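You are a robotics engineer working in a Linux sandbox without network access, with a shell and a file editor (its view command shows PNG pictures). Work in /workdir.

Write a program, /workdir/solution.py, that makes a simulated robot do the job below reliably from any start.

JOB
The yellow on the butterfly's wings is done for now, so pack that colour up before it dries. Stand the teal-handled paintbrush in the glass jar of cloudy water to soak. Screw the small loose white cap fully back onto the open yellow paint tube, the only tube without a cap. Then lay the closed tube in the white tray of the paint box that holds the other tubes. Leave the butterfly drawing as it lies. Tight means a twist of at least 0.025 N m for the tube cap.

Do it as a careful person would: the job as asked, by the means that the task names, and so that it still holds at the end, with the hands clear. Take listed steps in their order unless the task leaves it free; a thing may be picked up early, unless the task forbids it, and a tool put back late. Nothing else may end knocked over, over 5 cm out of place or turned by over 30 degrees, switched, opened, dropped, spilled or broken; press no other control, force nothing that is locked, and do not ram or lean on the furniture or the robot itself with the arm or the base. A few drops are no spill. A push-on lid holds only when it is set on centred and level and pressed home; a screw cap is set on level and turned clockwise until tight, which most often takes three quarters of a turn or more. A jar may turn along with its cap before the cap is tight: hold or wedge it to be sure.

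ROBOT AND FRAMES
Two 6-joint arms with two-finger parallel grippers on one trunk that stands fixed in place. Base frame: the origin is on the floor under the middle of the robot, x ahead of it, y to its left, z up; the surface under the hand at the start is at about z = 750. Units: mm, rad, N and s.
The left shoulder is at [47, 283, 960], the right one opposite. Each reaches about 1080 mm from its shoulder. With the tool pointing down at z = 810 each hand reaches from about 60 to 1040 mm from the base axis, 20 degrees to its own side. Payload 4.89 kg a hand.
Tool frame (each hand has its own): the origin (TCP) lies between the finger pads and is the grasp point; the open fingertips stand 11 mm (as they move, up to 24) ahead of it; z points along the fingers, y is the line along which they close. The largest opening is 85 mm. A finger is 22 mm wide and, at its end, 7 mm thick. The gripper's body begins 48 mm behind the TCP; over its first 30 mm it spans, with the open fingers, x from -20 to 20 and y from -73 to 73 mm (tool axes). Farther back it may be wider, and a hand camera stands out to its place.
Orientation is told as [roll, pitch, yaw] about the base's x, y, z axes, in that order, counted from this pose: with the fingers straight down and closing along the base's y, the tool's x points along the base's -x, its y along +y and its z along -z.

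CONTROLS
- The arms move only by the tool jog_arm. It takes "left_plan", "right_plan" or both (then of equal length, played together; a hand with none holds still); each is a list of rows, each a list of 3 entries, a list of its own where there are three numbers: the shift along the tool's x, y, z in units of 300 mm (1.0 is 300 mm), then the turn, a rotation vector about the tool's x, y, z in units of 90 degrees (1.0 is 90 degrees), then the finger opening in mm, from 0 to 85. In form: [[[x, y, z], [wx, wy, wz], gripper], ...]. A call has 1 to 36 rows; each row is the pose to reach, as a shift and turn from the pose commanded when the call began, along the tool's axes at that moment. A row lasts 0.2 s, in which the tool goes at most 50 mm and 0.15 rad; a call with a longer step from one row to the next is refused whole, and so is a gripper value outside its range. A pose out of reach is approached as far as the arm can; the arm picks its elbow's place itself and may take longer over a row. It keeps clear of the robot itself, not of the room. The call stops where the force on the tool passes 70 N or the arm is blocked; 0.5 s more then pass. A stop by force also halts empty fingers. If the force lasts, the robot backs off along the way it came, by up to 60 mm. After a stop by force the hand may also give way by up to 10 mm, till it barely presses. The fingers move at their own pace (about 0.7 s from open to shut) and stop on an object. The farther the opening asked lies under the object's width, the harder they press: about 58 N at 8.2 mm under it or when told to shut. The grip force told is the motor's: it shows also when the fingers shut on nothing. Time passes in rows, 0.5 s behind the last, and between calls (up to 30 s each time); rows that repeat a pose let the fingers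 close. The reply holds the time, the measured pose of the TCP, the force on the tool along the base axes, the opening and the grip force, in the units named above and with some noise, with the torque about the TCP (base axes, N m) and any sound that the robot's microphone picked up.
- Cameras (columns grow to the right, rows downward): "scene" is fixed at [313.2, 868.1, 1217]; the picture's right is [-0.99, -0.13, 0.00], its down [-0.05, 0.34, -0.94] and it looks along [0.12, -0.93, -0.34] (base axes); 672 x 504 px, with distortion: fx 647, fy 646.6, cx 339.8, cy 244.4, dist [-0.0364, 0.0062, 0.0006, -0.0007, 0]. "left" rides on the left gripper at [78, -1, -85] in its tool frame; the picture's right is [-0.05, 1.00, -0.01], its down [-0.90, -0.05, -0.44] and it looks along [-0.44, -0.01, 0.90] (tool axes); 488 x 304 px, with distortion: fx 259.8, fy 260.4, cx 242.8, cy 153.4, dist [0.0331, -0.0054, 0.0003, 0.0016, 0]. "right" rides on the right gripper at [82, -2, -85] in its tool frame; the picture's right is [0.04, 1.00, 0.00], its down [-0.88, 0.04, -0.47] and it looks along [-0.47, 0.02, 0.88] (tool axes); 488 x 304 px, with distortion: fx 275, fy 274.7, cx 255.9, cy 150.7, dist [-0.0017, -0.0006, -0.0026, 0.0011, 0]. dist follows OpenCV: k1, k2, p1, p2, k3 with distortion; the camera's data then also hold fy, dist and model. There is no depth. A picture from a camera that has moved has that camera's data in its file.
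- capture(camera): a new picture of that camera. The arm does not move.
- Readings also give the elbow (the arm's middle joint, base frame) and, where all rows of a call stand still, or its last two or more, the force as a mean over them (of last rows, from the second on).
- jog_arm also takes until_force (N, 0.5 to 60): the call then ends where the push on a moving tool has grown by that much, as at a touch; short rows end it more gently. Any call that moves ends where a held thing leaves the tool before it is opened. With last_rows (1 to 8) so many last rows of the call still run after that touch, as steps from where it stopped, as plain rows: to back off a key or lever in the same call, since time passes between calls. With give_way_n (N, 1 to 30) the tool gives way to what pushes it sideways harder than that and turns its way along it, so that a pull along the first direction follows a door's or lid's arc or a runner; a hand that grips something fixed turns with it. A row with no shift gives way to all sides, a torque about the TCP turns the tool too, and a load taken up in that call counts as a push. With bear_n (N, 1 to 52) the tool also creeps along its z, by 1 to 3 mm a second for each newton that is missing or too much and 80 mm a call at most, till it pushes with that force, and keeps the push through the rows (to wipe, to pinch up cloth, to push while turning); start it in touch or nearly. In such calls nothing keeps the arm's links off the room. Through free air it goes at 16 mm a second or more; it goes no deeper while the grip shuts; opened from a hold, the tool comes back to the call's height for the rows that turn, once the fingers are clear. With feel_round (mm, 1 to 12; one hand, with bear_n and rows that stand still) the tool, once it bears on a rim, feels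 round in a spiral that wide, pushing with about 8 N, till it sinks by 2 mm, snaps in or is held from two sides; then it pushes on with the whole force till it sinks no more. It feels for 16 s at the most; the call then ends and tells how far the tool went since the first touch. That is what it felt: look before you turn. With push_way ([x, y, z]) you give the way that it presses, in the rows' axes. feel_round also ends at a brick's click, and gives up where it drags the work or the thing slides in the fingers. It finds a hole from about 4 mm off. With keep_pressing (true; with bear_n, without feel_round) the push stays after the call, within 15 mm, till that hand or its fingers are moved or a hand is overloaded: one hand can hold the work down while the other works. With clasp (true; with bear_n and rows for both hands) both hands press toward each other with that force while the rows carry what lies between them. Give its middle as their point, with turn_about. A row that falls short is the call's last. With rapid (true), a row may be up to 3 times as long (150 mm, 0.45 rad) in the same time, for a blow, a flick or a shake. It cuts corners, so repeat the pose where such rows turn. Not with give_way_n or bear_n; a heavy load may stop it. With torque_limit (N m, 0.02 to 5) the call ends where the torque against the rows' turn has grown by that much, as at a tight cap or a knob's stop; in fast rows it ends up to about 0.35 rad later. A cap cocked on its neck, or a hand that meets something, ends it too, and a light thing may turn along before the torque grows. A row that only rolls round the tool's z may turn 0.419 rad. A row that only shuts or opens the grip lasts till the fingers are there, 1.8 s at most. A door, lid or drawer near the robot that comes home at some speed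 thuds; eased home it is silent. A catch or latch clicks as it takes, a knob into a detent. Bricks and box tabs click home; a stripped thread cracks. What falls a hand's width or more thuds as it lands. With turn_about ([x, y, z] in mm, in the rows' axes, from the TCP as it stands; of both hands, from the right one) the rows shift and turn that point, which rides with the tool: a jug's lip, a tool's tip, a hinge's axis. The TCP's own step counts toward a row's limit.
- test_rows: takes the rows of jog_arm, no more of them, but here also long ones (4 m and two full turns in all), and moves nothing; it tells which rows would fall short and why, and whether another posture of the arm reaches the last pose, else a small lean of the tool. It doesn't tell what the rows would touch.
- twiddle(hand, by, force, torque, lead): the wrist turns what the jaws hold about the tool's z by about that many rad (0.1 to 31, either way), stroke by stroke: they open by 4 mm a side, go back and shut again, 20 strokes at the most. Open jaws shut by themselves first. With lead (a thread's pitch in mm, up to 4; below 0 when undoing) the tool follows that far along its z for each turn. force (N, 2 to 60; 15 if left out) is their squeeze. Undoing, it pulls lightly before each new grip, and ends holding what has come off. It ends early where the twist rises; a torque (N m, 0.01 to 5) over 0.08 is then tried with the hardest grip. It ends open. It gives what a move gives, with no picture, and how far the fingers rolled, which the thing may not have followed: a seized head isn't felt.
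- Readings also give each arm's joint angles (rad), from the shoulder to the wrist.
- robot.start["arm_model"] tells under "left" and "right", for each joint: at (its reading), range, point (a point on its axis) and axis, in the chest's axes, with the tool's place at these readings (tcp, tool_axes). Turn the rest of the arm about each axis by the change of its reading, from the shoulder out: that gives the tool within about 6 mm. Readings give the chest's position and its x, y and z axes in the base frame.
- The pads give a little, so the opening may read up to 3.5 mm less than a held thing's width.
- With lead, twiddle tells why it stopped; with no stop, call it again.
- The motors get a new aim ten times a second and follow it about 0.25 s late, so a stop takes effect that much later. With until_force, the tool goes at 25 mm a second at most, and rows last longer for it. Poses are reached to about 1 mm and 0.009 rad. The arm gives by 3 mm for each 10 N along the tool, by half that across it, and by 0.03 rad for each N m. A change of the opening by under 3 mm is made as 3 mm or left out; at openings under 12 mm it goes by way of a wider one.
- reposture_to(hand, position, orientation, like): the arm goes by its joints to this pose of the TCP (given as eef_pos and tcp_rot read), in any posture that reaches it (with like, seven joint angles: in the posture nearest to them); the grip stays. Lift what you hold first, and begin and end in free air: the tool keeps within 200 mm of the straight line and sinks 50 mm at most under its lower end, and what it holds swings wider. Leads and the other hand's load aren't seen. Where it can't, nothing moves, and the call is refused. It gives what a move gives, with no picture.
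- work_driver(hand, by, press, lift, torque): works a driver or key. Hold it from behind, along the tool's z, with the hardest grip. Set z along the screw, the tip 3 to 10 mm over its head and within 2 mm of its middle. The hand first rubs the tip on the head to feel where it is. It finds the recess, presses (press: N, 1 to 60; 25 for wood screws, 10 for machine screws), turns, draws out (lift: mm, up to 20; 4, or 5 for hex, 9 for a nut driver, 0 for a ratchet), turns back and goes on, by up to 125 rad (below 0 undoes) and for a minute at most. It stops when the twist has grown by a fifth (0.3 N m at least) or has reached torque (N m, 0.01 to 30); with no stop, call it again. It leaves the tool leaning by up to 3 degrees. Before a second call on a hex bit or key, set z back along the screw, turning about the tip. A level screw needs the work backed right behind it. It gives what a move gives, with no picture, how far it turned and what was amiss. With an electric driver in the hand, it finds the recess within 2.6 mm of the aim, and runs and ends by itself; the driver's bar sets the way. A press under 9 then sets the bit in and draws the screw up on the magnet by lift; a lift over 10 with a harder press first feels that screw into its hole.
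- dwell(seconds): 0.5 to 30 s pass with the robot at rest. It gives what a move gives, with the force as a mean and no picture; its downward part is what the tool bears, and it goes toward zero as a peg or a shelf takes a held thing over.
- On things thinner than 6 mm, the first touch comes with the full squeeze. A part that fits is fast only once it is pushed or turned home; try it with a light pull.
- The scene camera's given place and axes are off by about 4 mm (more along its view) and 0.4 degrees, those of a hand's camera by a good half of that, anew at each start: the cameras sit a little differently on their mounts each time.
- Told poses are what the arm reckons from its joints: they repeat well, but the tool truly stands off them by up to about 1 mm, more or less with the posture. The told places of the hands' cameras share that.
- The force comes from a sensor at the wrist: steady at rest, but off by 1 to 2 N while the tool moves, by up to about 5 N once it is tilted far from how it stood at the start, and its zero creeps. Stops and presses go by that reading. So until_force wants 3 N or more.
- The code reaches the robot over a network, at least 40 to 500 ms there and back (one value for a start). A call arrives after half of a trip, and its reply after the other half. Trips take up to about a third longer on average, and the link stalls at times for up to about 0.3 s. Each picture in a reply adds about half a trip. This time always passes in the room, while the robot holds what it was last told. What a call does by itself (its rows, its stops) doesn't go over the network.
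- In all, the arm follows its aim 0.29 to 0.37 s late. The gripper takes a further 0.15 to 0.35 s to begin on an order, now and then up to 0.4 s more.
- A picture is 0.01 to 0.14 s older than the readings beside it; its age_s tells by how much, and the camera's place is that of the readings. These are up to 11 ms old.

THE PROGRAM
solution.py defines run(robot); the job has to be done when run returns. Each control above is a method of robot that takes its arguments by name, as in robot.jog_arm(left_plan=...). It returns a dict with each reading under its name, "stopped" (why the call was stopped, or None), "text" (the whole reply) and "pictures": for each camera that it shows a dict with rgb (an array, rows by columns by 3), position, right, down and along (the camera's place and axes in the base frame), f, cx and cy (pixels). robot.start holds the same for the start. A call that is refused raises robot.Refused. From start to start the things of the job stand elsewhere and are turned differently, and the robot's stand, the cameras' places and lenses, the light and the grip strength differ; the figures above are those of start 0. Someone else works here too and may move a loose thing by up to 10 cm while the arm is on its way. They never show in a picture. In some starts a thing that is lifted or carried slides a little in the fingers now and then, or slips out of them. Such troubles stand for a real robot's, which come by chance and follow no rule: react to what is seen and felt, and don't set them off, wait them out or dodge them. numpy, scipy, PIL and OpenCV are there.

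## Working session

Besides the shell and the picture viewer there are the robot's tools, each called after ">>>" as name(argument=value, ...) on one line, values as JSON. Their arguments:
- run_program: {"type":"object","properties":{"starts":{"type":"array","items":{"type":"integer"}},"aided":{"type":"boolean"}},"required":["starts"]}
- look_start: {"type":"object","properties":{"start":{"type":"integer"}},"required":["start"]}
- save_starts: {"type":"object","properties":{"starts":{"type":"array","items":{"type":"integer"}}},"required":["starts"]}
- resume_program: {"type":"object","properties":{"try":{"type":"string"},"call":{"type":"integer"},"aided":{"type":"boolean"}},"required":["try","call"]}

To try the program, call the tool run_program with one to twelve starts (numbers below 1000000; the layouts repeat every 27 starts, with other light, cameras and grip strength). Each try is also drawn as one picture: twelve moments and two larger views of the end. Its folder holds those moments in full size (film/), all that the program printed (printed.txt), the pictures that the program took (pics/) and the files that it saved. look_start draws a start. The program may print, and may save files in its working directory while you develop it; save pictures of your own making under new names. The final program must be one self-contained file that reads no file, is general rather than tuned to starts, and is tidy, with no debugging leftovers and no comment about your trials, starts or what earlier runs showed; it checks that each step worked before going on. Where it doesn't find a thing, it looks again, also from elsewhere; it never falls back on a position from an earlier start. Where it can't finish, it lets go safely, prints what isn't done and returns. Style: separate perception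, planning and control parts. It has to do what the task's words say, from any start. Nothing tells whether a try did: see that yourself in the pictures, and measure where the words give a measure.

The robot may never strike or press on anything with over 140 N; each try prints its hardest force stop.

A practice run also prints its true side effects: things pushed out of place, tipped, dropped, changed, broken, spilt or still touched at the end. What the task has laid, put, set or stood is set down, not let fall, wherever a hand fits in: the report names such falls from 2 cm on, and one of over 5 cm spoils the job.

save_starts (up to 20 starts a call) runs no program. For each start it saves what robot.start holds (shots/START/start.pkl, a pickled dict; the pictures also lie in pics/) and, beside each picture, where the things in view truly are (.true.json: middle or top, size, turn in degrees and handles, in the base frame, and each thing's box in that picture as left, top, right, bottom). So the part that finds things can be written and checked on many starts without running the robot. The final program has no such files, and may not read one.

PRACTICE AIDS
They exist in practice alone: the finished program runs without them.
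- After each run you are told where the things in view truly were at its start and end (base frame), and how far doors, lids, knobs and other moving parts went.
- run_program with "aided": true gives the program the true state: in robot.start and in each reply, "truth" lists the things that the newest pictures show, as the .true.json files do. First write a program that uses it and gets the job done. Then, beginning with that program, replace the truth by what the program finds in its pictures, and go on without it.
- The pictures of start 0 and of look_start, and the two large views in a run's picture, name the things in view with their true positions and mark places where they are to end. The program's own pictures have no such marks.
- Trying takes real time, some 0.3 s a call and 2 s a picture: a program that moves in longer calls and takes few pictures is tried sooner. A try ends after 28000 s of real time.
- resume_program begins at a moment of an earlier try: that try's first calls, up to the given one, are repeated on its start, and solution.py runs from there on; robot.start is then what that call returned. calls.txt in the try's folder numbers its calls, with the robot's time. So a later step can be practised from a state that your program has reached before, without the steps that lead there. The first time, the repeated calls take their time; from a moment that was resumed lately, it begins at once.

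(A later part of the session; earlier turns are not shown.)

```bash
cd /workdir && cat src/d_cap.py src/e_plan.py src/f_control.py src/f_screw.py
```

```text
# ---- Cap: its pose is its middle; when it lies on its side, yaw is toward its closed top ----

CAP_LENGTH = 12.0
CAP_MOUTH_RADIUS, CAP_TOP_RADIUS = 5.5, 4.6


def above_surroundings(layer, reach):
    steps = np.clip(128 + 80 * layer, 0, 255).astype(np.uint8)
    return (steps.astype(np.float32) - cv2.medianBlur(steps, 2 * int(reach) + 1)) / 80


def find_cap(view, centre, half):
    """A small colourless speck with bare table all round it, whichever way up it lies."""
    reach = 14 * view.pixels_per_mm(centre)
    cooler, lighter = (above_surroundings(layer, reach) for layer in (view.cool, view.light))
    speck = np.maximum(ramp(cooler, 0.04, 0.12), ramp(np.abs(lighter), 0.12, 0.35))
    colourless = ramp(cooler, -0.2, -0.08) * (1 - view.teal) * ramp(view.light, -1.6, -1.2)
    bare = (1 - speck) * (1 - view.yellow) * ramp(view.light, -1.3, -0.9)
    paper = ramp(view.cool, 0.15, 0.3)
    fits = []
    for ground in (bare * (1 - paper), 0.95 * bare * paper):
        pattern = [(speck * colourless, rings((1, 2.5, 3.5, 4.5), 7), 1.0),
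                   (ground, rings((9.5, 11), 7), 0.7), (ground, rings((13, 16, 19), 5), 1.3)]
        fits.append(refine_pattern(view, pattern, search_pattern(view, pattern, centre, half, 1.5), 1.5))
    best = max(fits, key=lambda pose: pose.score)
    return best if best.score > 2.5 else None


def end_ring(view, pose, radius):
    """The lightness round the upper end of a standing cap."""
    return view.sample(view.light, pose.place(rings([radius], CAP_LENGTH)))


def fit_cap_end(view, rough):
    """Either end of a standing cap shows from above as a light ring round a darker middle."""
    def contrast(pose):
        return end_ring(view, pose, 4.0) - end_ring(view, pose, 2.3)

    start = max((Pose(point) for point in rough.place(patch((-7, 7), (-7, 7), 0, 0.5))),
                key=lambda pose: np.percentile(contrast(pose), 20))
    best = refine_pose(lambda pose: np.sqrt(np.clip(contrast(pose), 0, None)).mean(), start, 0.4)
    return Pose(best.point, 0.0, float(np.percentile(contrast(best), 20)))


def find_standing_cap(view, centre, half):
    rough = find_cap(view, centre, half)
    end = rough and fit_cap_end(view, rough)
    return end if end and end.score > 0.13 else None


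def silhouette(view, points):
    """Evenly spaced pixels round the outline of a convex body."""
    hull = cv2.convexHull(view.project(points).astype(np.float32))[:, 0]
    hull = np.vstack([hull, hull[:1]])
    way = np.r_[0, np.cumsum(np.linalg.norm(np.diff(hull, axis=0), axis=1))]
    stations = np.linspace(0, way[-1], 48, endpoint=False)
    return np.c_[np.interp(stations, way, hull[:, 0]), np.interp(stations, way, hull[:, 1])]


def lying_cap_rims(margin):
    across = circle(24) @ [Y, Z, X]
    return np.vstack([side * (CAP_LENGTH / 2 + margin) * X + radius * Z + (radius + margin) * across
                      for side, radius in ((-1, CAP_MOUTH_RADIUS), (1, CAP_TOP_RADIUS))])


def fit_lying_cap(view, point, yaws):
    """For each yaw, where the cap's outline and its dark ends match best."""
    reach = 14 * view.pixels_per_mm(point)
    cooler, lighter = (above_surroundings(layer, reach) for layer in (view.cool, view.light))
    body = ramp(cooler, 0, max(view.sample(cooler, point + rings((1, 2, 3), 8)).mean(), 0.05))
    dark = ramp(-lighter, 0.2, 1.2)
    solid = np.maximum(body, ramp(-lighter, 0.4, 0.8))

    def score(pose):
        total = sum(weight * read_pixels(solid, silhouette(view, pose.place(lying_cap_rims(margin)))).mean()
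                    for margin, weight in ((-0.7, 1.0), (0.7, -1.0)))
        facing = unit(view.position - pose.point) @ heading(pose.yaw)
        end = [CAP_LENGTH / 2, 0, CAP_TOP_RADIUS] if facing > 0 else [-CAP_LENGTH / 2, 0, CAP_MOUTH_RADIUS]
        return total + abs(facing) * view.sample(dark, pose.place(end + np.arange(-2, 3)[:, None] * Y)).mean()

    return [refine_pose(score, Pose(point, yaw), 0.8) for yaw in yaws]


def study_cap(views, point):
    """From views all round: "upright", "inverted" or "lying" with the cap's pose, or None if it is no cap."""
    specks = [(view, find_cap(view, point, 40)) for view in views]
    specks = [(view, speck) for view, speck in specks if speck and level_distance(speck.point, point) < 10]
    log("specks", [round(speck.score, 2) for _, speck in specks])  # DEV
    if len(specks) < max(2, len(views) - 1):
        return None
    ends = [(view, fit_cap_end(view, speck)) for view, speck in specks]
    log("ring", [round(end.score, 2) for _, end in ends])  # DEV
    if min(end.score for _, end in ends) > 0.17:
        broad = np.mean([end_ring(view, end, 5.0) - end_ring(view, end, 1.5) for view, end in ends])
        log("broad", broad)  # DEV
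        return "inverted" if broad > 0.65 else "upright", Pose(np.mean([end.point for _, end in ends], axis=0))
    point, yaws = np.mean([speck.point for _, speck in specks], axis=0), np.radians(np.arange(0, 360, 7.5))
    fits = max(zip(*(fit_lying_cap(view, point, yaws) for view, _ in specks)),
               key=lambda poses: sum(pose.score for pose in poses))
    log("lying fit", [round(pose.score, 2) for pose in fits])  # DEV
    return "lying", Pose(np.mean([pose.point for pose in fits], axis=0), fits[0].yaw)


def find_dot(view, layer, point, axes, radius, leeway):
    """Where a layer stands out most above a ring round it, in the x-y plane of axes: the pixel and the contrast."""
    offsets = level_grid(np.zeros(3), leeway + radius, 0.25)
    layer = blur(layer, 0.8)
    values = view.sample(layer, point + offsets @ axes.T)
    ring = np.max([view.sample(layer, point + (offsets + radius * way) @ axes.T) for way in circle(16)], axis=0)
    cell = peak(values - ring)
    middle, contrast = offsets[cell], float(values[cell] - ring[cell])
    for _ in range(3 if contrast > 0 else 0):
        weights = np.clip(values - ring[cell], 0, None) * (np.linalg.norm(offsets - middle, axis=2) < radius)
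        middle = np.tensordot(weights, offsets, 2) / weights.sum()
    return view.project(point + axes @ middle), contrast


def locate_neck(sightings, guess):
    """The dot of paint in the tube's neck, from (view, tool axes) of a hand that rolls round it."""
    dots = []
    for view, axes in sightings:
        pixel, contrast = find_dot(view, view.rgb[..., :2].mean(axis=2) - view.rgb[..., 2], guess, axes, 3.5, 8)
        log("neck dot", pixel, contrast)  # DEV
        if contrast > 12:
            dots.append((view, axes, pixel))
    if len(dots) < 3:
        return None

    def errors(unknowns):
        point, camera_shift = unknowns[:3], unknowns[3:]
        misses = [view.project(point, axes @ camera_shift) - pixel for view, axes, pixel in dots]
        return np.r_[np.ravel(misses), 0.3 * camera_shift, 0.15 * (point - guess) @ dots[0][1][:, 2]]

    fit = least_squares(errors, np.r_[guess, 0, 0, 0], loss="soft_l1")
    log("neck", fit.x[:3] - guess, fit.x[3:], fit.fun[:-4])  # DEV
    return fit.x[:3] if np.median(np.abs(fit.fun[:-4])) < 1.0 else None


def locate_mouth(sightings, reach):
    """The held cap's dark mouth in the tool frame, from (other hand's view, TCP, tool axes)."""
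    dots = []
    for view, position, axes in sightings:
        pixel, contrast = find_dot(view, -np.log(view.rgb.mean(axis=2) + 12), position + reach * axes[:, 2], axes, 4.2, 8)
        log("mouth dot", pixel, contrast)  # DEV
        if contrast > 0.5:
            dots.append((view, position, axes, pixel))
    if len(dots) < 3:
        return None

    def errors(unknowns):
        mouth, camera_shift = unknowns[:3], unknowns[3:]
        misses = [view.project(position + axes @ mouth, camera_shift) - pixel for view, position, axes, pixel in dots]
        return np.r_[np.ravel(misses), 0.15 * camera_shift, 0.05 * (mouth[2] - reach)]

    fit = least_squares(errors, np.r_[reach * Z, 0, 0, 0], loss="soft_l1")
    log("mouth", fit.x[:3] - reach * Z, fit.x[3:], fit.fun[:-4])  # DEV
    return fit.x[:3] if np.median(np.abs(fit.fun[:-4])) < 1.0 else None


# ======================================================================================
# Planning
# ======================================================================================

ROW_SHIFT, ROW_TURN = 42.0, 0.14


class Kinematics:
    """One arm's chain of joints, to tell beforehand which tool paths it can follow."""

    def __init__(self, model, chest_position, chest_axes):
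        chest = np.array(chest_axes, float)
        self.rest = np.array(model["at"])
        self.limits = np.array(model["range"])
        self.points = np.array(model["point"]) @ chest + chest_position
        self.hinges = np.array(model["axis"]) @ chest
        self.tcp = np.array(model["tcp"]) @ chest + chest_position
        self.tool = Rotation.from_matrix((np.array(model["tool_axes"]) @ chest).T).as_matrix()
        self.moving = self.limits[:, 1] > self.limits[:, 0]

    def forward(self, joints):
        rotation, offset, hinges, points = np.eye(3), np.zeros(3), [], []
        turns = Rotation.from_rotvec(self.hinges * (joints - self.rest)[:, None]).as_matrix()
        for point, hinge, step in zip(self.points, self.hinges, turns):
            hinges.append(rotation @ hinge)
            points.append(rotation @ point + offset)
            rotation = rotation @ step
            offset = points[-1] - rotation @ point
        position = rotation @ self.tcp + offset
        jacobian = np.c_[np.cross(hinges, position - np.array(points)) / 300, hinges].T
        return position, rotation @ self.tool, jacobian

    def solve(self, position, axes, joints):
        for _ in range(12):
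            reached, reached_axes, jacobian = self.forward(joints)
            error = np.r_[(position - reached) / 300, rotvec(axes @ reached_axes.T)]
            if np.linalg.norm(error) < 1e-3:
                return joints
            joints = joints + np.linalg.solve(jacobian.T @ jacobian + 1e-3 * np.eye(len(joints)), jacobian.T @ error)
        return None

    def is_easy(self, joints):
        """Within the joints' ranges, with neither elbow nor wrist stretched out."""
        room = np.minimum(joints - self.limits[:, 0], self.limits[:, 1] - joints)[self.moving].min()
        return room > 0.02 and joints[3] > 0.3 and np.sin(joints[5]) > 0.3

    def follow(self, poses, joints):
        """The joint angles at the end of a path, or None if the arm cannot follow it."""
        for position, axes in poses:
            joints = self.solve(position, axes, joints)
            if joints is None or not self.is_easy(joints):
                return None
        return joints


def glide(start, end, shift=ROW_SHIFT, long_way=False):
    """Poses along a straight line, one a row; the tool rolls the short or the long way round."""
    (position, axes), (goal, goal_axes) = start, end
    cross = np.cross(axes[:, 2], goal_axes[:, 2])
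    sine = np.linalg.norm(cross)
    swing = cross * np.arctan2(sine, axes[:, 2] @ goal_axes[:, 2]) / max(sine, 1e-9)
    roll = azimuth((Rotation.from_rotvec(swing).as_matrix() @ axes).T @ goal_axes[:, 0])
    if long_way:
        roll -= np.copysign(2 * np.pi, roll)
    rows = int(max(np.linalg.norm(goal - position) / shift, np.linalg.norm(np.r_[swing, roll]) / ROW_TURN)) + 1
    return [(position + (goal - position) * part,
             Rotation.from_rotvec(swing * part).as_matrix() @ axes @ turn(Z, roll * part))
            for part in np.arange(1, rows + 1) / rows]


def nearest(poses, pose):
    return int(np.argmin([np.linalg.norm(position - pose[0]) + 200 * np.linalg.norm(axes - pose[1])
                          for position, axes in poses]))


def balls_along(start, end, radius):
    """A rod as rows of (x, y, z, radius)."""
    count = int(np.linalg.norm(np.subtract(end, start)) / max(radius, 15)) + 2
    return np.c_[np.linspace(start, end, count), np.full(count, radius)]


HAND_BALLS = np.array([[0, 0, 0, 28], [0, 25, -40, 28], [0, -25, -40, 28], [0, 28, -75, 36], [0, -28, -75, 36],
                       [0, 0, -120, 45], [0, 0, -170, 45], [0, 0, -240, 65], [50, 0, -115, 25], [85, 0, -92, 30]], float)


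def placed(balls, position, axes):
    return np.c_[balls[:, :3] @ axes.T + position, balls[:, 3]]


def clearance(balls, obstacles):
    gaps = np.linalg.norm(balls[:, None, :3] - obstacles[None, :, :3], axis=2) - balls[:, 3:] - obstacles[:, 3]
    return float(gaps.min())


def plan_route(kinematics, joints, start, end, body, obstacles, cruise):
    """The lowest path up, across and down that the arm can follow clear of the obstacles."""
    needed = min(5.0, clearance(placed(body, *start), obstacles) - 1)
    for long_way in (False, True):
        for height in cruise + np.array([0, 60, 120, 180, 260]):
            raised = [(at_height(position, max(position[2], height)), axes) for position, axes in (start, end)]
            route = glide(start, raised[0]) + glide(*raised, long_way=long_way) + glide(raised[1], end)
            if all(clearance(placed(body, *pose), obstacles) > needed for pose in route):
                if kinematics.follow(route, joints) is not None:
                    return route
                break
    return None


@dataclass
class Grasp:
    """How to take a thing that lies on the table. Lengths count from its pose, along its yaw."""
    name: str
    find: object
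    ends: tuple
    width: float
    along: float
    yaws: tuple
    gap: float
    soft: bool = False
    hover: float = 65.0
    raised: float = 0.0

    def tool_poses(self, pose, height):
        return [(pose.place([self.along, 0, height]), tool_axes(pose.yaw + yaw)) for yaw in np.radians(self.yaws)]


BRUSH = Grasp("brush", find_brush, (BRUSH_TIP, BRUSH_END), 6.8, along=20, yaws=(0, 180), gap=0, hover=115)
OPEN_TUBE = Grasp("tube", find_tube, (TUBE_TAIL, TUBE_NECK), 15.5, along=16, yaws=(0, 180), gap=0.3, soft=True)
CLOSED_TUBE = replace(OPEN_TUBE, ends=(TUBE_TAIL, TUBE_SHOULDER + CAP_LENGTH), yaws=(180, 0), gap=1.5)
STRAY_TUBE = replace(OPEN_TUBE, ends=(-38, 38), along=0, soft=False, hover=90, raised=25)
STANDING_CAP = Grasp("cap", find_standing_cap, (-6, 6), 10.0, along=0, yaws=(-45, 0, -90, 45), gap=2.5)
LYING_CAP = replace(STANDING_CAP, along=-12.5, yaws=(0, 180), gap=0.5)


@dataclass
class Load:
    """What a hand holds, and the tool pose at which it lay on the table."""
    grasp: Grasp
    pose: Pose
    home: tuple

    def in_hand(self, points):
        """Points of the thing in the tool frame."""
        position, axes = self.home
        return (self.pose.place(points) - position) @ axes

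    @property
    def box(self):
        half = self.grasp.width / 2 + 4
        return self.in_hand(box_corners(np.add(self.grasp.ends, (-4, 4)), (-half, half), (-4, 2 * half - 4)))

    @property
    def balls(self):
        radius = self.grasp.width / 2
        return balls_along(*self.in_hand([[end, 0, radius] for end in self.grasp.ends]), radius)

    def turned_round(self):
        """Tool poses that lay the thing where it was, but the other way round."""
< truncated lines 318-335 >
...line with a thing that the right hand holds up, and that lay with this slope."""
    return turn(X, HOLDING_TILT + slope - np.pi / 2) @ DOWN


# ======================================================================================
# Control
# ======================================================================================

MAX_ROWS = 36
FINGER_STEP = 3.3
SOFT_SQUEEZE, OOZING_SQUEEZE, FIRM_SQUEEZE = 4.6, 11.7, 18.0


class Setback(Exception):
    """A step did not work out; it may be tried again."""


class Dropped(Setback):
    """What a hand held has left its fingers."""


class Link:
    """The robot and its latest readings."""

    def __init__(self, robot):
        self.robot, self.readings = robot, robot.start

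    def call(self, control, **arguments):
        try:
            self.readings = getattr(self.robot, control)(**arguments)
        except self.robot.Refused as refusal:
            raise Setback(f"the robot refused a move ({refusal})") from refusal
        trace(self, control, arguments)  # DEV
        return self.readings["stopped"]

    def picture(self, camera):
        return self.robot.capture(camera=camera)["pictures"][camera]


class Arm:
    """One arm. Its aim is the pose last commanded, from which the rows of a call count."""

    def __init__(self, link, side):
        self.link, self.side = link, side
        start = link.readings
        self.kinematics = Kinematics(start["arm_model"][side], start["chest position"], start["chest axes"])
        self.aim = self.pose
        self.opening = min(self.width, 85.0)
        self.camera_shift = np.zeros(3)
        self.load = None

    def reading(self, name):
        return np.array(self.link.readings[f"{self.side}_{name}"], float)

    @property
    def pose(self):
        return self.reading("eef_pos"), Rotation.from_euler("xyz", self.reading("tcp_rot")).as_matrix() @ DOWN

    @property
    def width(self):
        return float(self.reading("gripper_width"))

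    @property
    def squeeze(self):
        return float(self.reading("grasp_force"))

    @property
    def joints(self):
        return self.reading("joint angles")

    @property
    def holding(self):
        return self.width > 2.5 and self.squeeze > 1.5

    def look(self):
        position, axes = self.pose
        boxes = finger_boxes(self.width) + ([self.load.box] if self.load else [])
        return View(self.link.picture(self.side), [box @ axes.T + position for box in boxes], axes @ self.camera_shift)

    def play(self, poses, **options):
        """Runs through the poses, one a row. Returns why the robot stopped early, or None."""
        for first in range(0, len(poses), MAX_ROWS):
            part = poses[first:first + MAX_ROWS]
            origin, frame = self.aim
            rows = [[(frame.T @ (position - origin) / 300).tolist(),
                     (rotvec(frame.T @ axes) / (np.pi / 2)).tolist(), float(self.opening)] for position, axes in part]
            stopped = self.link.call("jog_arm", **{f"{self.side}_plan": rows}, **options)
            self.aim = part[-1]
            if not stopped and np.linalg.norm(self.pose[0] - self.aim[0]) > 8:
                stopped = "it fell short"
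            if stopped:
                self.aim = self.pose
                return stopped
        return None

    def check_load(self):
        if not self.load or self.holding:
            return
        name = self.load.grasp.name
        self.press_harder()
        if self.holding:
            raise Setback(f"the {name} was coming loose in the fingers")
        self.load = None
        raise Dropped(f"the {name} is not in the fingers")

    def follow(self, poses, **options):
        """Runs through the poses; tells whether the force or torque limit among the options ended that."""
        for _ in range(4):
            stopped = self.play(poses, **options)
            self.check_load()
            if not stopped or "left the tool" not in stopped:
                break
            poses = poses[nearest(poses, self.aim):]
        if stopped and "asked" not in stopped:
            raise Setback(f"the {self.side} arm stopped on its way: {stopped}")
        return bool(stopped)

    def move(self, position, axes=None, shift=ROW_SHIFT):
        goal = (position, self.aim[1] if axes is None else axes)
        self.follow(glide(self.aim, goal, shift) + [goal])

    def move_by(self, change, shift=ROW_SHIFT):
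        self.move(self.aim[0] + change, shift=shift)

    def trim(self, position, axes, tolerance=0.4):
        """Corrects the aim until the measured pose is the one wanted."""
        for _ in range(3):
            reached, reached_axes = self.pose
            if np.linalg.norm(position - reached) < tolerance:
                break
            self.move(self.aim[0] + position - reached, axes @ reached_axes.T @ self.aim[1])
        self.aim = position, axes

    def feel(self, change, force=4.0, shift=2.0):
        """Moves slowly until something is touched; tells whether it was."""
        position, axes = self.aim
        return self.follow(glide(self.aim, (position + change, axes), shift), until_force=force)

    def rest(self, rows=3):
        self.follow([self.aim] * rows)

    def set_fingers(self, opening):
        self.opening = float(np.clip(opening, 0, 85))
        self.play([self.aim])

    def release(self, slack=7.0):
        self.load = None
        self.set_fingers(self.width + slack)

    def close_firmly(self, width):
        """An opening asked only a little under a thing's width makes the fingers hunt and grip anew."""
        self.set_fingers(width - 4)
        self.rest(6)

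    def press_harder(self):
        self.set_fingers(self.opening - FINGER_STEP)
        log("  harder", self.opening, self.width, self.squeeze)  # DEV

    def close_softly(self, width):
        """Closes a little at a time. The fingers take no small step, so each goes by way of a wider opening."""
        wanted = width - 0.3
        for _ in range(10):
            if self.width < wanted + FINGER_STEP:
                self.set_fingers(wanted + 2.5 * FINGER_STEP)
            self.set_fingers(wanted + FINGER_STEP)
            self.set_fingers(wanted)
            self.rest(6)
            log("  squeeze", wanted, self.width, self.squeeze)  # DEV
            if SOFT_SQUEEZE < self.squeeze < OOZING_SQUEEZE:
                return
            wanted += -0.45 if self.squeeze <= SOFT_SQUEEZE else 0.3
        raise Setback("the fingers found no gentle hold")


THREAD_PITCH = 1.1
TIGHT_TWIST = 0.06
CAP_REACH = fingertip_reach(0) + STANDING_CAP.gap
THREADED_DEPTH = 4.0


class Screwing:
    """The cap hand's moves along and round the neck of the tube that the other hand holds.

    Places are those of the cap's mouth, from the neck's end, in the axes `facing` (z into the neck).
    """

    def __init__(self, cap_arm, tube_arm, facing, neck):
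        self.arm, self.tube_arm = cap_arm, tube_arm
        self.facing, self.neck, self.mouth = facing, neck, CAP_REACH * Z
        self.roll = azimuth(facing.T @ cap_arm.aim[1][:, 0])
        self.middle_roll = self.roll + cap_arm.joints[-1]
        self.first_roll, self.last_roll = self.middle_roll - 2.95, self.middle_roll + 2.95
        self.place = self.measured_place()
        self.unloaded = tube_arm.reading("force")
        self.deepest = 0.0

    def pose_for(self, place, roll):
        axes = self.facing @ turn(Z, roll)
        return self.neck + self.facing @ place - axes @ self.mouth, axes

    def measured_place(self):
        position, axes = self.arm.pose
        return self.facing.T @ (position + axes @ self.mouth - self.neck)

    def path(self, place, roll, shift, twist):
        rows = int(max(np.linalg.norm(place - self.place) / shift, abs(roll - self.roll) / twist)) + 1
        steps = np.linspace(np.r_[self.place, self.roll], np.r_[place, roll], rows + 1)[1:]
        return [self.pose_for(step[:3], step[3]) for step in steps]

    def go(self, place, roll=None, shift=0.5):
        roll = self.roll if roll is None else roll
        poses = self.path(place, roll, shift, ROW_TURN)
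        self.arm.follow(poses + poses[-1:] * 3)
        self.place, self.roll = place, roll
        self.tube_arm.check_load()

    def push(self):
        self.arm.rest()
        return float((self.tube_arm.reading("force") - self.unloaded) @ self.facing[:, 2])

    def twist(self):
        readings = []
        for _ in range(3):
            self.arm.rest(1)
            readings.append(-self.arm.reading("wrist_torque") @ self.facing[:, 2])
        return float(np.mean(readings))

    def state(self, tag):  # DEV
        log(tag, self.place.round(1), self.measured_place().round(1), "RF", (self.facing.T @ (self.tube_arm.reading("force") - self.unloaded)).round(1), "T", int(-self.arm.reading("wrist_torque") @ self.facing[:, 2] * 1000), self.tube_arm.width, self.tube_arm.squeeze, self.arm.width, self.arm.squeeze)  # DEV
    # DEV
    def sight(self):
        """Rolls the cap hand beside the tube and over its neck: each camera measures what the other hand holds."""
        beside = self.facing.T @ self.tube_arm.pose[1] @ [-4, -45, 22]
        mouths, necks = [], []
        self.go(at_height(beside, -25), self.first_roll, 25)
        for roll in self.first_roll + np.radians([0, 135, 270]):
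            self.go(beside, roll, 10)
            mouths.append((self.tube_arm.look(), *self.arm.pose))
        self.go(at_height(beside, -18), shift=10)
        for roll in self.first_roll + np.radians([270, 180, 90, 0]):
            self.go(-18 * Z, roll, 15)
            necks.append((self.arm.look(), self.arm.pose[1]))
        neck, mouth = locate_neck(necks, self.neck), locate_mouth(mouths, self.mouth[2])
        if neck is None or mouth is None:
            raise Setback("the neck or the cap's mouth does not show")
        log("neck off", self.facing.T @ (neck - self.neck))  # DEV
        self.neck, self.mouth = neck, mouth
        self.place = self.measured_place()
        position, axes = self.tube_arm.pose
        in_hand = axes.T @ (neck - position)
        log("neck in hand", in_hand)  # DEV
        askew = np.linalg.norm((in_hand - self.tube_arm.load.in_hand([TUBE_NECK, 0, TUBE_RADIUS]))[1:])
        self.deepest = -in_hand[0] - FINGER_HALF_WIDTH + mouth[2] - fingertip_reach(0) - 1
        if askew > 3.5 or self.deepest < THREADED_DEPTH + 1.5:
            raise Setback("tube or cap have shifted too far in the fingers")

    def bear(self):
        while self.push() < 1.2:
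            if self.place[2] > self.deepest:
                raise Setback("the cap did not meet the neck")
            self.go(self.place + 0.6 * Z)
        self.state("bear")  # DEV

    def set_on(self, offset):
        self.go(at_height(offset, -7), self.first_roll, 3)
        self.arm.trim(*self.pose_for(self.place, self.roll), 0.3)
        self.arm.rest(5)
        self.unloaded = self.tube_arm.reading("force")
        self.go(self.place + 2.5 * Z)
        self.bear()

    def turn_to(self, roll):
        """Turns clockwise, following the thread under a light push."""
        for roll in np.linspace(self.roll, roll, int(roll - self.roll) + 2)[1:]:
            feed = THREAD_PITCH * (roll - self.roll) / (2 * np.pi) + np.clip(0.2 * (2.0 - self.push()), -0.4, 0.4)
            self.go(self.place + feed * Z, roll)
            self.state("turn")  # DEV

    def catches(self):
        """Gives the cap a quarter turn, then tells by a light pull whether the thread has caught."""
        for _ in range(2):
            self.turn_to(self.roll + 0.8)
            self.bear()
        for _ in range(5):
            self.go(self.place - 0.6 * Z)
            self.state("pull")  # DEV
            if self.push() < -1.3:
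                self.go(self.place + 0.7 * Z)
                return True
        return False

    def start_thread(self):
        """A cap that misses the neck drags it aside, so each try begins with a new sighting."""
        for offset in 0.4 * np.vstack([np.zeros((2, 3)), circle(3)]):
            self.sight()
            self.set_on(offset)
            self.tube_arm.look()  # DEV
            if self.catches():
                self.arm.load = None
                self.turn_to(self.last_roll)
                return
            self.go(at_height(self.place, -25), shift=3)
        raise Setback("the cap's thread did not catch")

    def reach_over_cap(self):
        """Brings the open fingers round a cap that is on the thread already."""
        self.arm.set_fingers(22)
        self.go(-12 * Z, shift=15)
        self.go(THREADED_DEPTH * Z, shift=2)

    def regrip(self):
        """Winds the open hand back and takes the cap anew, however it sat before. Returns the twist without load."""
        depth = max(self.place[2] + CAP_REACH - self.mouth[2], THREADED_DEPTH)
        self.place = self.place + (CAP_REACH - self.mouth[2]) * Z
        self.mouth = at_height(self.mouth, CAP_REACH)
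        for _ in range(3):
            self.arm.set_fingers(20)
            self.go(at_height(self.place, depth), self.first_roll)
            self.arm.trim(*self.pose_for(self.place, self.roll))
            slack = self.twist()
            self.arm.close_firmly(STANDING_CAP.width)
            self.state("regrip")  # DEV
            if self.arm.width > 2 * CAP_MOUTH_RADIUS + 1.2:
                depth -= 3
            elif self.arm.width < 2 * CAP_TOP_RADIUS - 1:
                depth += 3
            else:
                return slack
        raise Setback("the fingers missed the cap")

    def holds_twist(self, slack):
        """A torque stop lets the twist go again, so it is built up in small steps and read at rest."""
        for _ in range(8):
            if self.roll > self.last_roll - 0.05:
                break
            self.go(self.place, self.roll + 0.05)
            twist = self.twist() - slack
            self.state(f"twist {twist:.3f} at {self.roll - self.first_roll:.2f}")  # DEV
            if twist > TIGHT_TWIST:
                return True
        return False

    def tighten(self):
        """Turns on in slow strokes until the cap holds well over the twist that counts as tight."""
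        lead = THREAD_PITCH / (2 * np.pi) * Z
        for _ in range(3):
            slack = self.regrip()
            while self.tube_arm.squeeze < FIRM_SQUEEZE and self.tube_arm.opening > 10:
                self.tube_arm.press_harder()
            self.state("firm")  # DEV
            while self.roll < self.last_roll - 0.1:
                poses = self.path(self.place + lead * (self.last_roll - self.roll), self.last_roll, 1.0, 0.07)
                stopped = self.arm.follow(poses, torque_limit=TIGHT_TWIST)
                roll = self.middle_roll - self.arm.joints[-1] if stopped else self.last_roll
                self.place, self.roll = self.place + lead * (roll - self.roll), roll
                if self.holds_twist(slack):
                    return
        raise Setback("the cap did not come tight")
```

```bash
cd /workdir && cat src/g_bench.py
```

```text
NOMINAL_TABLE = 750.0
SURVEY_HEIGHT, CRUISE_HEIGHT = 310.0, 65.0


class Bench:
    """Both arms at the table, with what is known of its height and of the tall things on it."""

    def __init__(self, robot):
        self.link = Link(robot)
        self.left, self.right = Arm(self.link, "left"), Arm(self.link, "right")
        self.table, self.table_felt = NOMINAL_TABLE, False
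        self.standing = {}

    def spot(self, x, y, height=0.0):
        return np.array([x, y, self.table + height], float)

    def on_table(self, point):
        return at_height(point, self.table)

    def obstacles(self, arm):
        other = self.right if arm is self.left else self.left
        return np.vstack([placed(HAND_BALLS, *other.pose), *self.standing.values()])

    def route(self, arm, pose):
        body = np.vstack([HAND_BALLS, arm.load.balls]) if arm.load else HAND_BALLS
        cruise = self.table + CRUISE_HEIGHT
        return plan_route(arm.kinematics, arm.joints, arm.aim, pose, body, self.obstacles(arm), cruise)

    def travel(self, arm, poses):
        """Goes to the first of the poses to which there is a clear way."""
        for pose in poses:
            route = self.route(arm, pose)
            if route:
                arm.follow(route + [pose])
                return
        raise Setback(f"the {arm.side} hand has no clear way")

    def set_aside(self, arm):
        side = 1 if arm is self.left else -1
        self.travel(arm, [(self.spot(450, side * 380, SURVEY_HEIGHT), tool_axes(0))])

    def look_down(self, arm, point, height, yaw=0.0):
        yaws = yaw + np.radians([0, 30, -30, 60, -60, 100, -100])
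        position = at_height(point, self.table + height)
        if not arm.load:
            arm.opening = 85 if height > 2 * JAR_HEIGHT else 50
        self.travel(arm, [(position, tool_axes(each, lean)) for each in yaws for lean in (0, 0.15, 0.3)])
        return arm.look()

    def look_round(self, arm, point, height):
        views = []
        for yaw in np.radians([135, 45, -45, -135]):
            with suppress(Setback):
                views.append(self.look_down(arm, point, height, yaw))
        return views

    def finds(self, arm, find, spots, height):
        """Surveys the table from spot after spot, and goes down to that height to make sure of each find."""
        for x, y in spots:
            with suppress(Setback):
                survey = self.look_down(arm, (x, y), SURVEY_HEIGHT)
                for _ in range(3):
                    glimpse = find(survey, self.spot(x + 60, y), 260)
                    log("survey", find.__name__[5:], glimpse)  # DEV
                    if glimpse is None:
                        break
                    seen = find(self.look_down(arm, glimpse.point, height), glimpse.point, 130)
                    log("close", find.__name__[5:], seen)  # DEV
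                    if seen:
                        yield seen
                    survey.hide(glimpse.point + rings([15], 5))

    def locate(self, arm, name, find, spots, height):
        for seen in self.finds(arm, find, spots, height):
            return seen
        raise Setback(f"the {name} is nowhere to be seen")

    def look_again(self, arm, grasp, pose):
        seen = grasp.find(arm.look(), self.on_table(pose.point), 130)
        log("again", grasp.name, seen)  # DEV
        if seen is None:
            raise Setback(f"the {grasp.name} is no longer where it was seen")
        return seen

    def calibrate(self, arm, grasp, pose):
        """Corrects the camera's place on the hand until a thing shows at one place from two sides."""
        sightings = []
        for yaw in np.radians([135, 0] if arm is self.right else [-135, 0]):
            self.travel(arm, [(pose.place(grasp.hover * Z), tool_axes(yaw + more)) for more in (0, 0.5, -0.5, 1, -1)])
            sightings.append((self.look_again(arm, grasp, pose).point[:2], arm.pose[1][:2, :2]))
        (first, first_axes), (second, second_axes) = sightings
        if level_distance(first, second) > 15:
            raise Setback(f"the {grasp.name} has moved")
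        arm.camera_shift[:2] += np.linalg.solve(first_axes - second_axes, second - first)
        log("camera shift", arm.camera_shift)  # DEV

    def approaches(self, arm, grasp, pose, margin=2.0):
        """The tool poses over a thing from which the hand has room to come down on it."""
        poses = zip(grasp.tool_poses(pose, grasp.hover), grasp.tool_poses(pose, fingertip_reach(0)))
        return [above for above, low in poses if clearance(placed(HAND_BALLS, *low), self.obstacles(arm)) > margin]

    def home_in(self, arm, grasp, pose):
        """Hovers over a thing, turned as for the grasp, until it is seen where it was expected."""
        arm.opening = 50
        for _ in range(4):
            self.travel(arm, self.approaches(arm, grasp, pose))
            expected, pose = pose, self.look_again(arm, grasp, pose)
            if level_distance(pose.point, expected.point) < 10 and abs(wrap(pose.yaw - expected.yaw)) < 0.2:
                return pose
        raise Setback(f"the {grasp.name} does not lie still")

    def straddle(self, arm, grasp, point, axes):
        """Lowers the open fingers to the table round a point, then lifts them by what they grow in closing."""
        arm.opening = grasp.width + 17
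        reach = fingertip_reach(arm.opening)
        above = at_height(point, self.table + grasp.raised + reach + 17)
        arm.move(at_height(point, arm.aim[0][2]), axes)
        if arm.feel(above - arm.aim[0], 8.0, 5.0):
            raise Setback(f"something is in the way of the {grasp.name}")
        arm.trim(above, axes, 0.7)
        touched = arm.feel(-(grasp.raised + 34) * Z)
        level = arm.pose[0][2] - reach
        log("touch", touched, level, self.table)  # DEV
        if not touched or level > self.table + grasp.raised + (2.5 if self.table_felt else 15):
            raise Setback("the fingers did not come down on the table")
        if not grasp.raised:
            self.table, self.table_felt = level, True
        grip = at_height(point, level + fingertip_reach(grasp.width) + grasp.gap)
        arm.move(grip, axes)
        arm.trim(grip, axes)

    def pick_up(self, arm, grasp, pose):
        """Takes the thing under the hand, and tells whether the hand had to come from its other side."""
        yaw = min(np.radians(grasp.yaws), key=lambda each: np.linalg.norm(tool_axes(pose.yaw + each) - arm.aim[1]))
        self.straddle(arm, grasp, pose.place(grasp.along * X), tool_axes(pose.yaw + yaw))
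        if grasp.soft:
            arm.close_softly(grasp.width)
        else:
            arm.close_firmly(grasp.width)
        log("grip", grasp.name, arm.opening, arm.width, arm.squeeze, arm.reading("force"))  # DEV
        arm.load = Load(grasp, replace(pose, point=self.on_table(pose.point)), arm.pose)
        arm.move_by(20 * Z, 7)
        return abs(wrap(yaw - np.radians(grasp.yaws[0]))) > 3

    def take(self, arm, grasp, pose):
        """Picks a thing up. If the hand cannot get at it the right way round, it first turns it on the table."""
        for _ in range(2):
            pose = self.home_in(arm, grasp, pose)
            if not self.pick_up(arm, grasp, pose):
                return
            self.put_down(arm, arm.load.turned_round())
        raise Setback(f"the hand cannot get at the {grasp.name}")

    def shift(self, arm, grasps, pose, suits):
        """Lays a thing on the barest stretch of table nearby that suits, by the first grasp that has room."""
        grasp = next((grasp for grasp in grasps if self.approaches(arm, grasp, pose)), None)
        places = [replace(pose, point=pose.point + offset) for offset in rings((45, 90, 135), 0, 12)]
        places = [place for place in places if suits(place)]
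        if grasp is None or not places:
            raise Setback(f"there is no room to move the {grasps[0].name}")
        view, footprint = self.look_down(arm, pose.point, SURVEY_HEIGHT), patch(np.add(grasp.ends, (-25, 25)), (-35, 35), 0, 4)
        place = max(places, key=lambda each: round(20 * bareness(view, each.place(footprint))))
        self.travel(arm, self.approaches(arm, grasp, pose))
        self.pick_up(arm, grasp, pose)
        position, axes = arm.load.home
        self.put_down(arm, [(position + place.point - pose.point, axes)])
        log("shifted", grasp.name, grasp.along, pose, place)  # DEV
        return place

    def put_down(self, arm, poses):
        self.travel(arm, [(position + 12 * Z, axes) for position, axes in poses])
        arm.feel(-20 * Z, 3.0, 1.5)
        log("put down", arm.pose[0] - self.table * Z, arm.reading("force"))  # DEV
        arm.release()
        arm.move_by(30 * Z, 10)

    def let_go(self):
        """Puts what the hands hold back where it lay, and moves both out of the way."""
        for arm in sorted((self.left, self.right), key=lambda each: each.load is not None):
            with suppress(Setback):
                if arm is self.left and arm.load and self.right.load:
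                    self.make_room(arm.load.pose.point)
            with suppress(Setback):
                if arm.load:
                    self.put_down(arm, [arm.load.home])
            with suppress(Setback):
                if arm.load:
                    arm.feel((self.table - arm.aim[0][2]) * Z, shift=4)
            with suppress(Setback):
                arm.release()
                self.set_aside(arm)

    def make_room(self, point):
        """Keeps the right hand low with its load, and clear of a point that the left hand has to reach."""
        self.travel(self.right, [(self.spot(450, min(point[1] - 190, -250), 75), tool_axes(np.pi / 2))])
```

```bash
cd /workdir && cat src/h_job.py
```

```text
# ======================================================================================
# The job
# ======================================================================================

ATTEMPTS = 7
LEFT_SPOTS = [(360, 270), (600, 300), (360, 480), (380, 40), (620, 60), (600, 520)]
MIDDLE_SPOTS = [(420, -60), (330, -220), (600, -100), (350, 100), (600, 120), (520, -220)]
RIGHT_SPOTS = [(790, -320), (720, -460), (740, -100), (520, -350)]
BRUSH_LEAN = np.radians(26)


# ---- The brush goes into the jar ----

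def note_jar(bench, jar):
    bench.standing["jar"] = np.vstack([np.c_[jar + rings([JAR_RADIUS - 14], height, 8), np.full(8, 17.0)]
                                       for height in (20, 50, JAR_HEIGHT - 12)])


def bring_brush_over(bench, jar, tip):
    """Holds the bristles over the jar's mouth, with the handle leaning away from the middle of the table."""
    arm, doubted = bench.left, False
    for _ in range(5):
        yaws = azimuth(jar - bench.spot(520, -100)) + np.radians([0, -20, 20, -40, 40, -60, 60, -80, -100])
        bench.travel(arm, [(jar + 70 * heading(yaw - np.pi / 2) + 170 * Z, tool_axes(yaw)) for yaw in yaws])
        before = View(bench.link.picture("scene"))
        seen = find_jar(arm.look(), jar, 150)
        log("jar", seen)  # DEV
        if seen is None:
            break
        moved, jar = level_distance(seen.point, jar), seen.point
        note_jar(bench, jar)
        if moved < 25:
            entries = [tool_axes(yaw, np.pi / 2 - BRUSH_LEAN) for yaw in yaws]
            bench.travel(arm, [(jar + (JAR_HEIGHT + 15) * Z - axes @ tip, axes) for axes in entries])
            if (doubted and moved < 6) or jar_stayed(before, View(bench.link.picture("scene")), jar):
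                return jar
            doubted = True
    raise Setback("the jar is no longer where it was seen")


def brush_stands_in(bench, jar):
    views = [bench.look_down(bench.left, jar + offset * Y, SURVEY_HEIGHT) for offset in (-60, 60)]
    ends = find_standing_brush(views, jar)
    if ends is None:
        bench.standing.pop("brush", None)
        return False
    bench.standing["brush"] = balls_along(*ends, 20)
    return True


def take_brush(bench):
    arm = bench.left
    brush = bench.locate(arm, "brush", find_brush, LEFT_SPOTS, 200)
    if not bench.approaches(arm, BRUSH, brush, 6.0):
        grasps = [replace(BRUSH, along=along) for along in (45, -20, 65, -45, 85, -65)]
        brush = bench.shift(arm, grasps, brush, lambda place: bench.approaches(arm, BRUSH, place, 25.0))
    bench.take(arm, BRUSH, brush)


def soak_brush(bench):
    arm, tried_before = bench.left, "jar" in bench.standing
    jar = bench.locate(arm, "jar", find_jar, LEFT_SPOTS, 260).point
    note_jar(bench, jar)
    if tried_before and brush_stands_in(bench, jar):
        return
    take_brush(bench)
    tip, end = arm.load.in_hand([[along, 0, BRUSH_RADIUS] for along in BRUSH.ends])
    jar = bring_brush_over(bench, bench.on_table(jar), tip)

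    axes = arm.aim[1]
    foot = jar - 22 * unit(at_height(axes[:, 2], 0)) + (JAR_FLOOR + 2) * Z
    entry, inside = arm.aim[0], foot - axes @ tip
    bench.standing["brush"] = balls_along(foot, inside + axes @ end, 20)
    arm.feel(inside - entry, shift=5)
    log("inserted", arm.pose[0] - inside, arm.width, arm.squeeze)  # DEV
    arm.look()  # DEV
    if arm.pose[0][2] > inside[2] + 18:
        arm.move(entry, shift=15)
        del bench.standing["brush"]
        raise Setback("the brush did not go down into the jar")
    arm.release()
    arm.set_fingers(40)
    arm.move_by(-60 * axes[:, 2], 20)
    if not brush_stands_in(bench, jar):
        raise Setback("the brush does not show in the jar")


# ---- The cap goes onto the tube ----

def hold_up(bench, point, slope):
    """The right hand holds a point of its load up toward the left hand. Returns where that point then is."""
    facing, meeting = facing_axes(slope), bench.spot(450, -140, 80)
    in_hand = bench.right.load.in_hand(point)
    bench.travel(bench.left, [(meeting + HOLDING_AXES @ in_hand - 85 * facing[:, 2], facing)])
    bench.travel(bench.right, [(meeting, HOLDING_AXES)])
    position, axes = bench.right.pose
    return position + axes @ in_hand


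def stand_up_lying_cap(bench, cap):
    """The right hand takes the cap by its mouth and hands its top to the left, which stands it on the table."""
    left, right = bench.left, bench.right
    bench.travel(right, bench.approaches(right, LYING_CAP, cap))
    if bench.pick_up(right, LYING_CAP, cap):
        bench.put_down(right, right.load.turned_round())
        return
    bench.make_room(cap.point)
    beyond_pads = hold_up(bench, [LYING_CAP.along + FINGER_HALF_WIDTH + 2, 0, 5], 0.0)
    left.set_fingers(22)
    inward = left.aim[1][:, 2]
    left.move(beyond_pads - (fingertip_reach(0) + 12) * inward, shift=15)
    left.feel(12 * inward)
    right.look(), left.look()  # DEV
    left.close_firmly(STANDING_CAP.width)
    log("handed", left.width, left.squeeze, left.reading("force"))  # DEV
    if left.holding:
        right.release()
        left.load = Load(STANDING_CAP, cap, (cap.place((fingertip_reach(0) + 6) * Z), tool_axes(-0.5)))
    left.move_by(-60 * inward, 10)
    bench.let_go()


def topple_cap(bench, cap):
    arm = bench.right
    bench.take(arm, replace(STANDING_CAP, yaws=(-90, -45, 0)), cap)
    position, axes = arm.load.home
    leant = axes @ turn(Y, np.radians(-50))
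    bench.put_down(arm, [(cap.place(9 * Z) - fingertip_reach(0) * leant[:, 2], leant)])


def shift_tube(bench, tube, point):
    """Lays the tube elsewhere in the middle of the table, well away from a point."""
    def suits(place):
        return level_distance(place.point, point) > 100 and level_distance(place.point, MIDDLE_SPOTS[0]) < 150

    return bench.shift(bench.right, [OPEN_TUBE], bench.home_in(bench.right, OPEN_TUBE, tube), suits)


def inspect_cap(bench):
    for speck in bench.finds(bench.right, find_cap, MIDDLE_SPOTS, STANDING_CAP.hover):
        result = study_cap(bench.look_round(bench.right, speck.point, 50), speck.point)
        log("cap", *(result or [None]))  # DEV
        if result:
            return result
    return None, None


def ready_cap(bench, tube):
    """Sees to it that the loose cap stands on its mouth, clear of the tube. Returns the poses of both."""
    for _ in range(6):
        stance, cap = inspect_cap(bench)
        if cap is None:
            shift_tube(bench, tube, tube.point)
            raise Setback("the cap is nowhere to be seen")
        if np.all(np.abs(tube.local(cap.point)[:2]) < [65, 42]):
            tube = shift_tube(bench, tube, cap.point)
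        elif stance == "lying":
            stand_up_lying_cap(bench, cap)
        elif stance == "inverted":
            topple_cap(bench, cap)
        else:
            return cap, tube
    raise Setback("the cap does not come to stand on its mouth")


def close_tube(bench):
    left, right = bench.left, bench.right
    bench.set_aside(left)
    tube = bench.locate(right, "tube", find_tube, MIDDLE_SPOTS, OPEN_TUBE.hover)
    bench.calibrate(right, OPEN_TUBE, tube)
    cap, tube = (None, tube) if tube.capped else ready_cap(bench, tube)
    bench.take(right, OPEN_TUBE, tube)
    bench.make_room((cap or tube).point)
    if cap:
        bench.calibrate(left, STANDING_CAP, cap)
        bench.take(left, STANDING_CAP, cap)

    roll = right.load.pose.roll
    neck = hold_up(bench, tube_axis_point(TUBE_NECK, roll), tube_slope(roll))
    screwing = Screwing(left, right, facing_axes(tube_slope(roll)), neck)
    try:
        if cap:
            screwing.start_thread()
        else:
            screwing.reach_over_cap()
        screwing.tighten()
    finally:
        if not left.load:
            left.set_fingers(22)
        left.move_by(-60 * left.aim[1][:, 2], 15)
    right.look()  # DEV
    bench.set_aside(left)
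    bench.put_down(right, right.load.turned_round() + [right.load.home])


# ---- The tube goes into the tray ----

class Stowing:
    """The closed tube's way to the tray. Pictures taken beforehand tell afterwards where it has come to lie."""

    def __init__(self, bench, tube):
        self.bench, self.arm = bench, bench.right
        self.way = bench.look_down(self.arm, tube.point + [120, -80, 0], SURVEY_HEIGHT)
        self.way.hide(tube.place(box_corners((-50, 55), (-22, 22), (0, 15))))
        self.way_pose = self.arm.aim
        self.tray = bench.locate(self.arm, "tray", find_tray, RIGHT_SPOTS, 190)
        self.overview, self.overview_pose = self.arm.look(), self.arm.aim
        self.slot = find_empty_slot(self.overview, self.tray)
        log("slot", self.slot)  # DEV
        if self.slot is None:
            raise Setback("the tray shows no empty slot")

    def slot_of(self, tray):
        return Pose(tray.place(self.tray.local(self.slot.point)), tray.yaw)

    def look_from(self, pose):
        self.bench.travel(self.arm, [pose])
        return self.arm.look()

    def lay_in_slot(self):
        for above, lowest in zip(slot_poses(self.slot, 30), slot_poses(self.slot, 0)):
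            if self.bench.route(self.arm, lowest) and self.bench.route(self.arm, above):
                break
        tray = find_tray_again(self.overview, self.look_from(above), self.tray)
        if tray is None or level_distance(self.slot_of(tray).point, self.slot.point) > 5:
            raise Setback("the tray is no longer where it was seen")
        position, axes = lowest
        self.arm.move(position + 10 * Z, shift=15)
        self.arm.trim(position + 10 * Z, axes)
        self.arm.feel(-10 * Z)
        log("lowered", self.arm.pose[0] - position, self.arm.width, self.arm.squeeze, self.arm.reading("force"), axes[0, 2])  # DEV
        self.arm.look()  # DEV
        self.arm.release(4.5)
        self.arm.move_by(30 * Z, 10)

    def find_stray_tube(self):
        """The tube's pose, or None if it lies in its slot."""
        self.arm.opening = 85
        view = self.look_from(self.overview_pose)
        tray = find_tray_again(self.overview, view, self.tray) or self.tray
        tube = find_laid_tube(self.overview.carried(self.tray, tray), view, tray.point, 170)
        if tube and lies_in_slot(tube, self.slot_of(tray)):
            return None
        middle = self.bench.on_table(self.way_pose[0] + 80 * X)
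        tube = tube or find_laid_tube(self.way, self.look_from(self.way_pose), middle, 260)
        if tube is None:
            raise Setback("the tube does not show in its slot")
        return tube


def stow_tube(bench):
    arm = bench.right
    tube = bench.locate(arm, "tube", find_tube, MIDDLE_SPOTS, CLOSED_TUBE.hover)
    stowing = Stowing(bench, tube)
    bench.take(arm, CLOSED_TUBE, tube)
    home = arm.load.home
    with suppress(Dropped):
        stowing.lay_in_slot()
    for aside in (0, 12, -12):
        stray = stowing.find_stray_tube()
        if stray is None:
            return
        stray = Pose(stray.place(aside * Y), stray.yaw)
        with suppress(Dropped):
            bench.travel(arm, bench.approaches(arm, STRAY_TUBE, stray))
            bench.pick_up(arm, STRAY_TUBE, stray)
            bench.put_down(arm, [home])
            break
    raise Setback("the tube came to lie outside its slot")


def persist(bench, step):
    """Tries a step until it has worked; after a setback the hands let go and it starts afresh."""
    for _ in range(ATTEMPTS):
        try:
            step(bench)
            return True
        except (Setback, ValueError, IndexError, ArithmeticError, cv2.error) as setback:
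            isinstance(setback, Setback) or log(__import__("traceback").format_exc())  # DEV
            print(f"Setback: {setback}.")
            bench.let_go()
    return False


def run(robot):
    bench = Bench(robot)
    if not persist(bench, soak_brush):
        print("Not done: the brush does not stand in the jar.")
    if not persist(bench, close_tube):
        print("Not done: the tube is not closed, and not in its tray.")
    elif not persist(bench, stow_tube):
        print("Not done: the tube is closed, but not in its tray.")
    bench.let_go()
```

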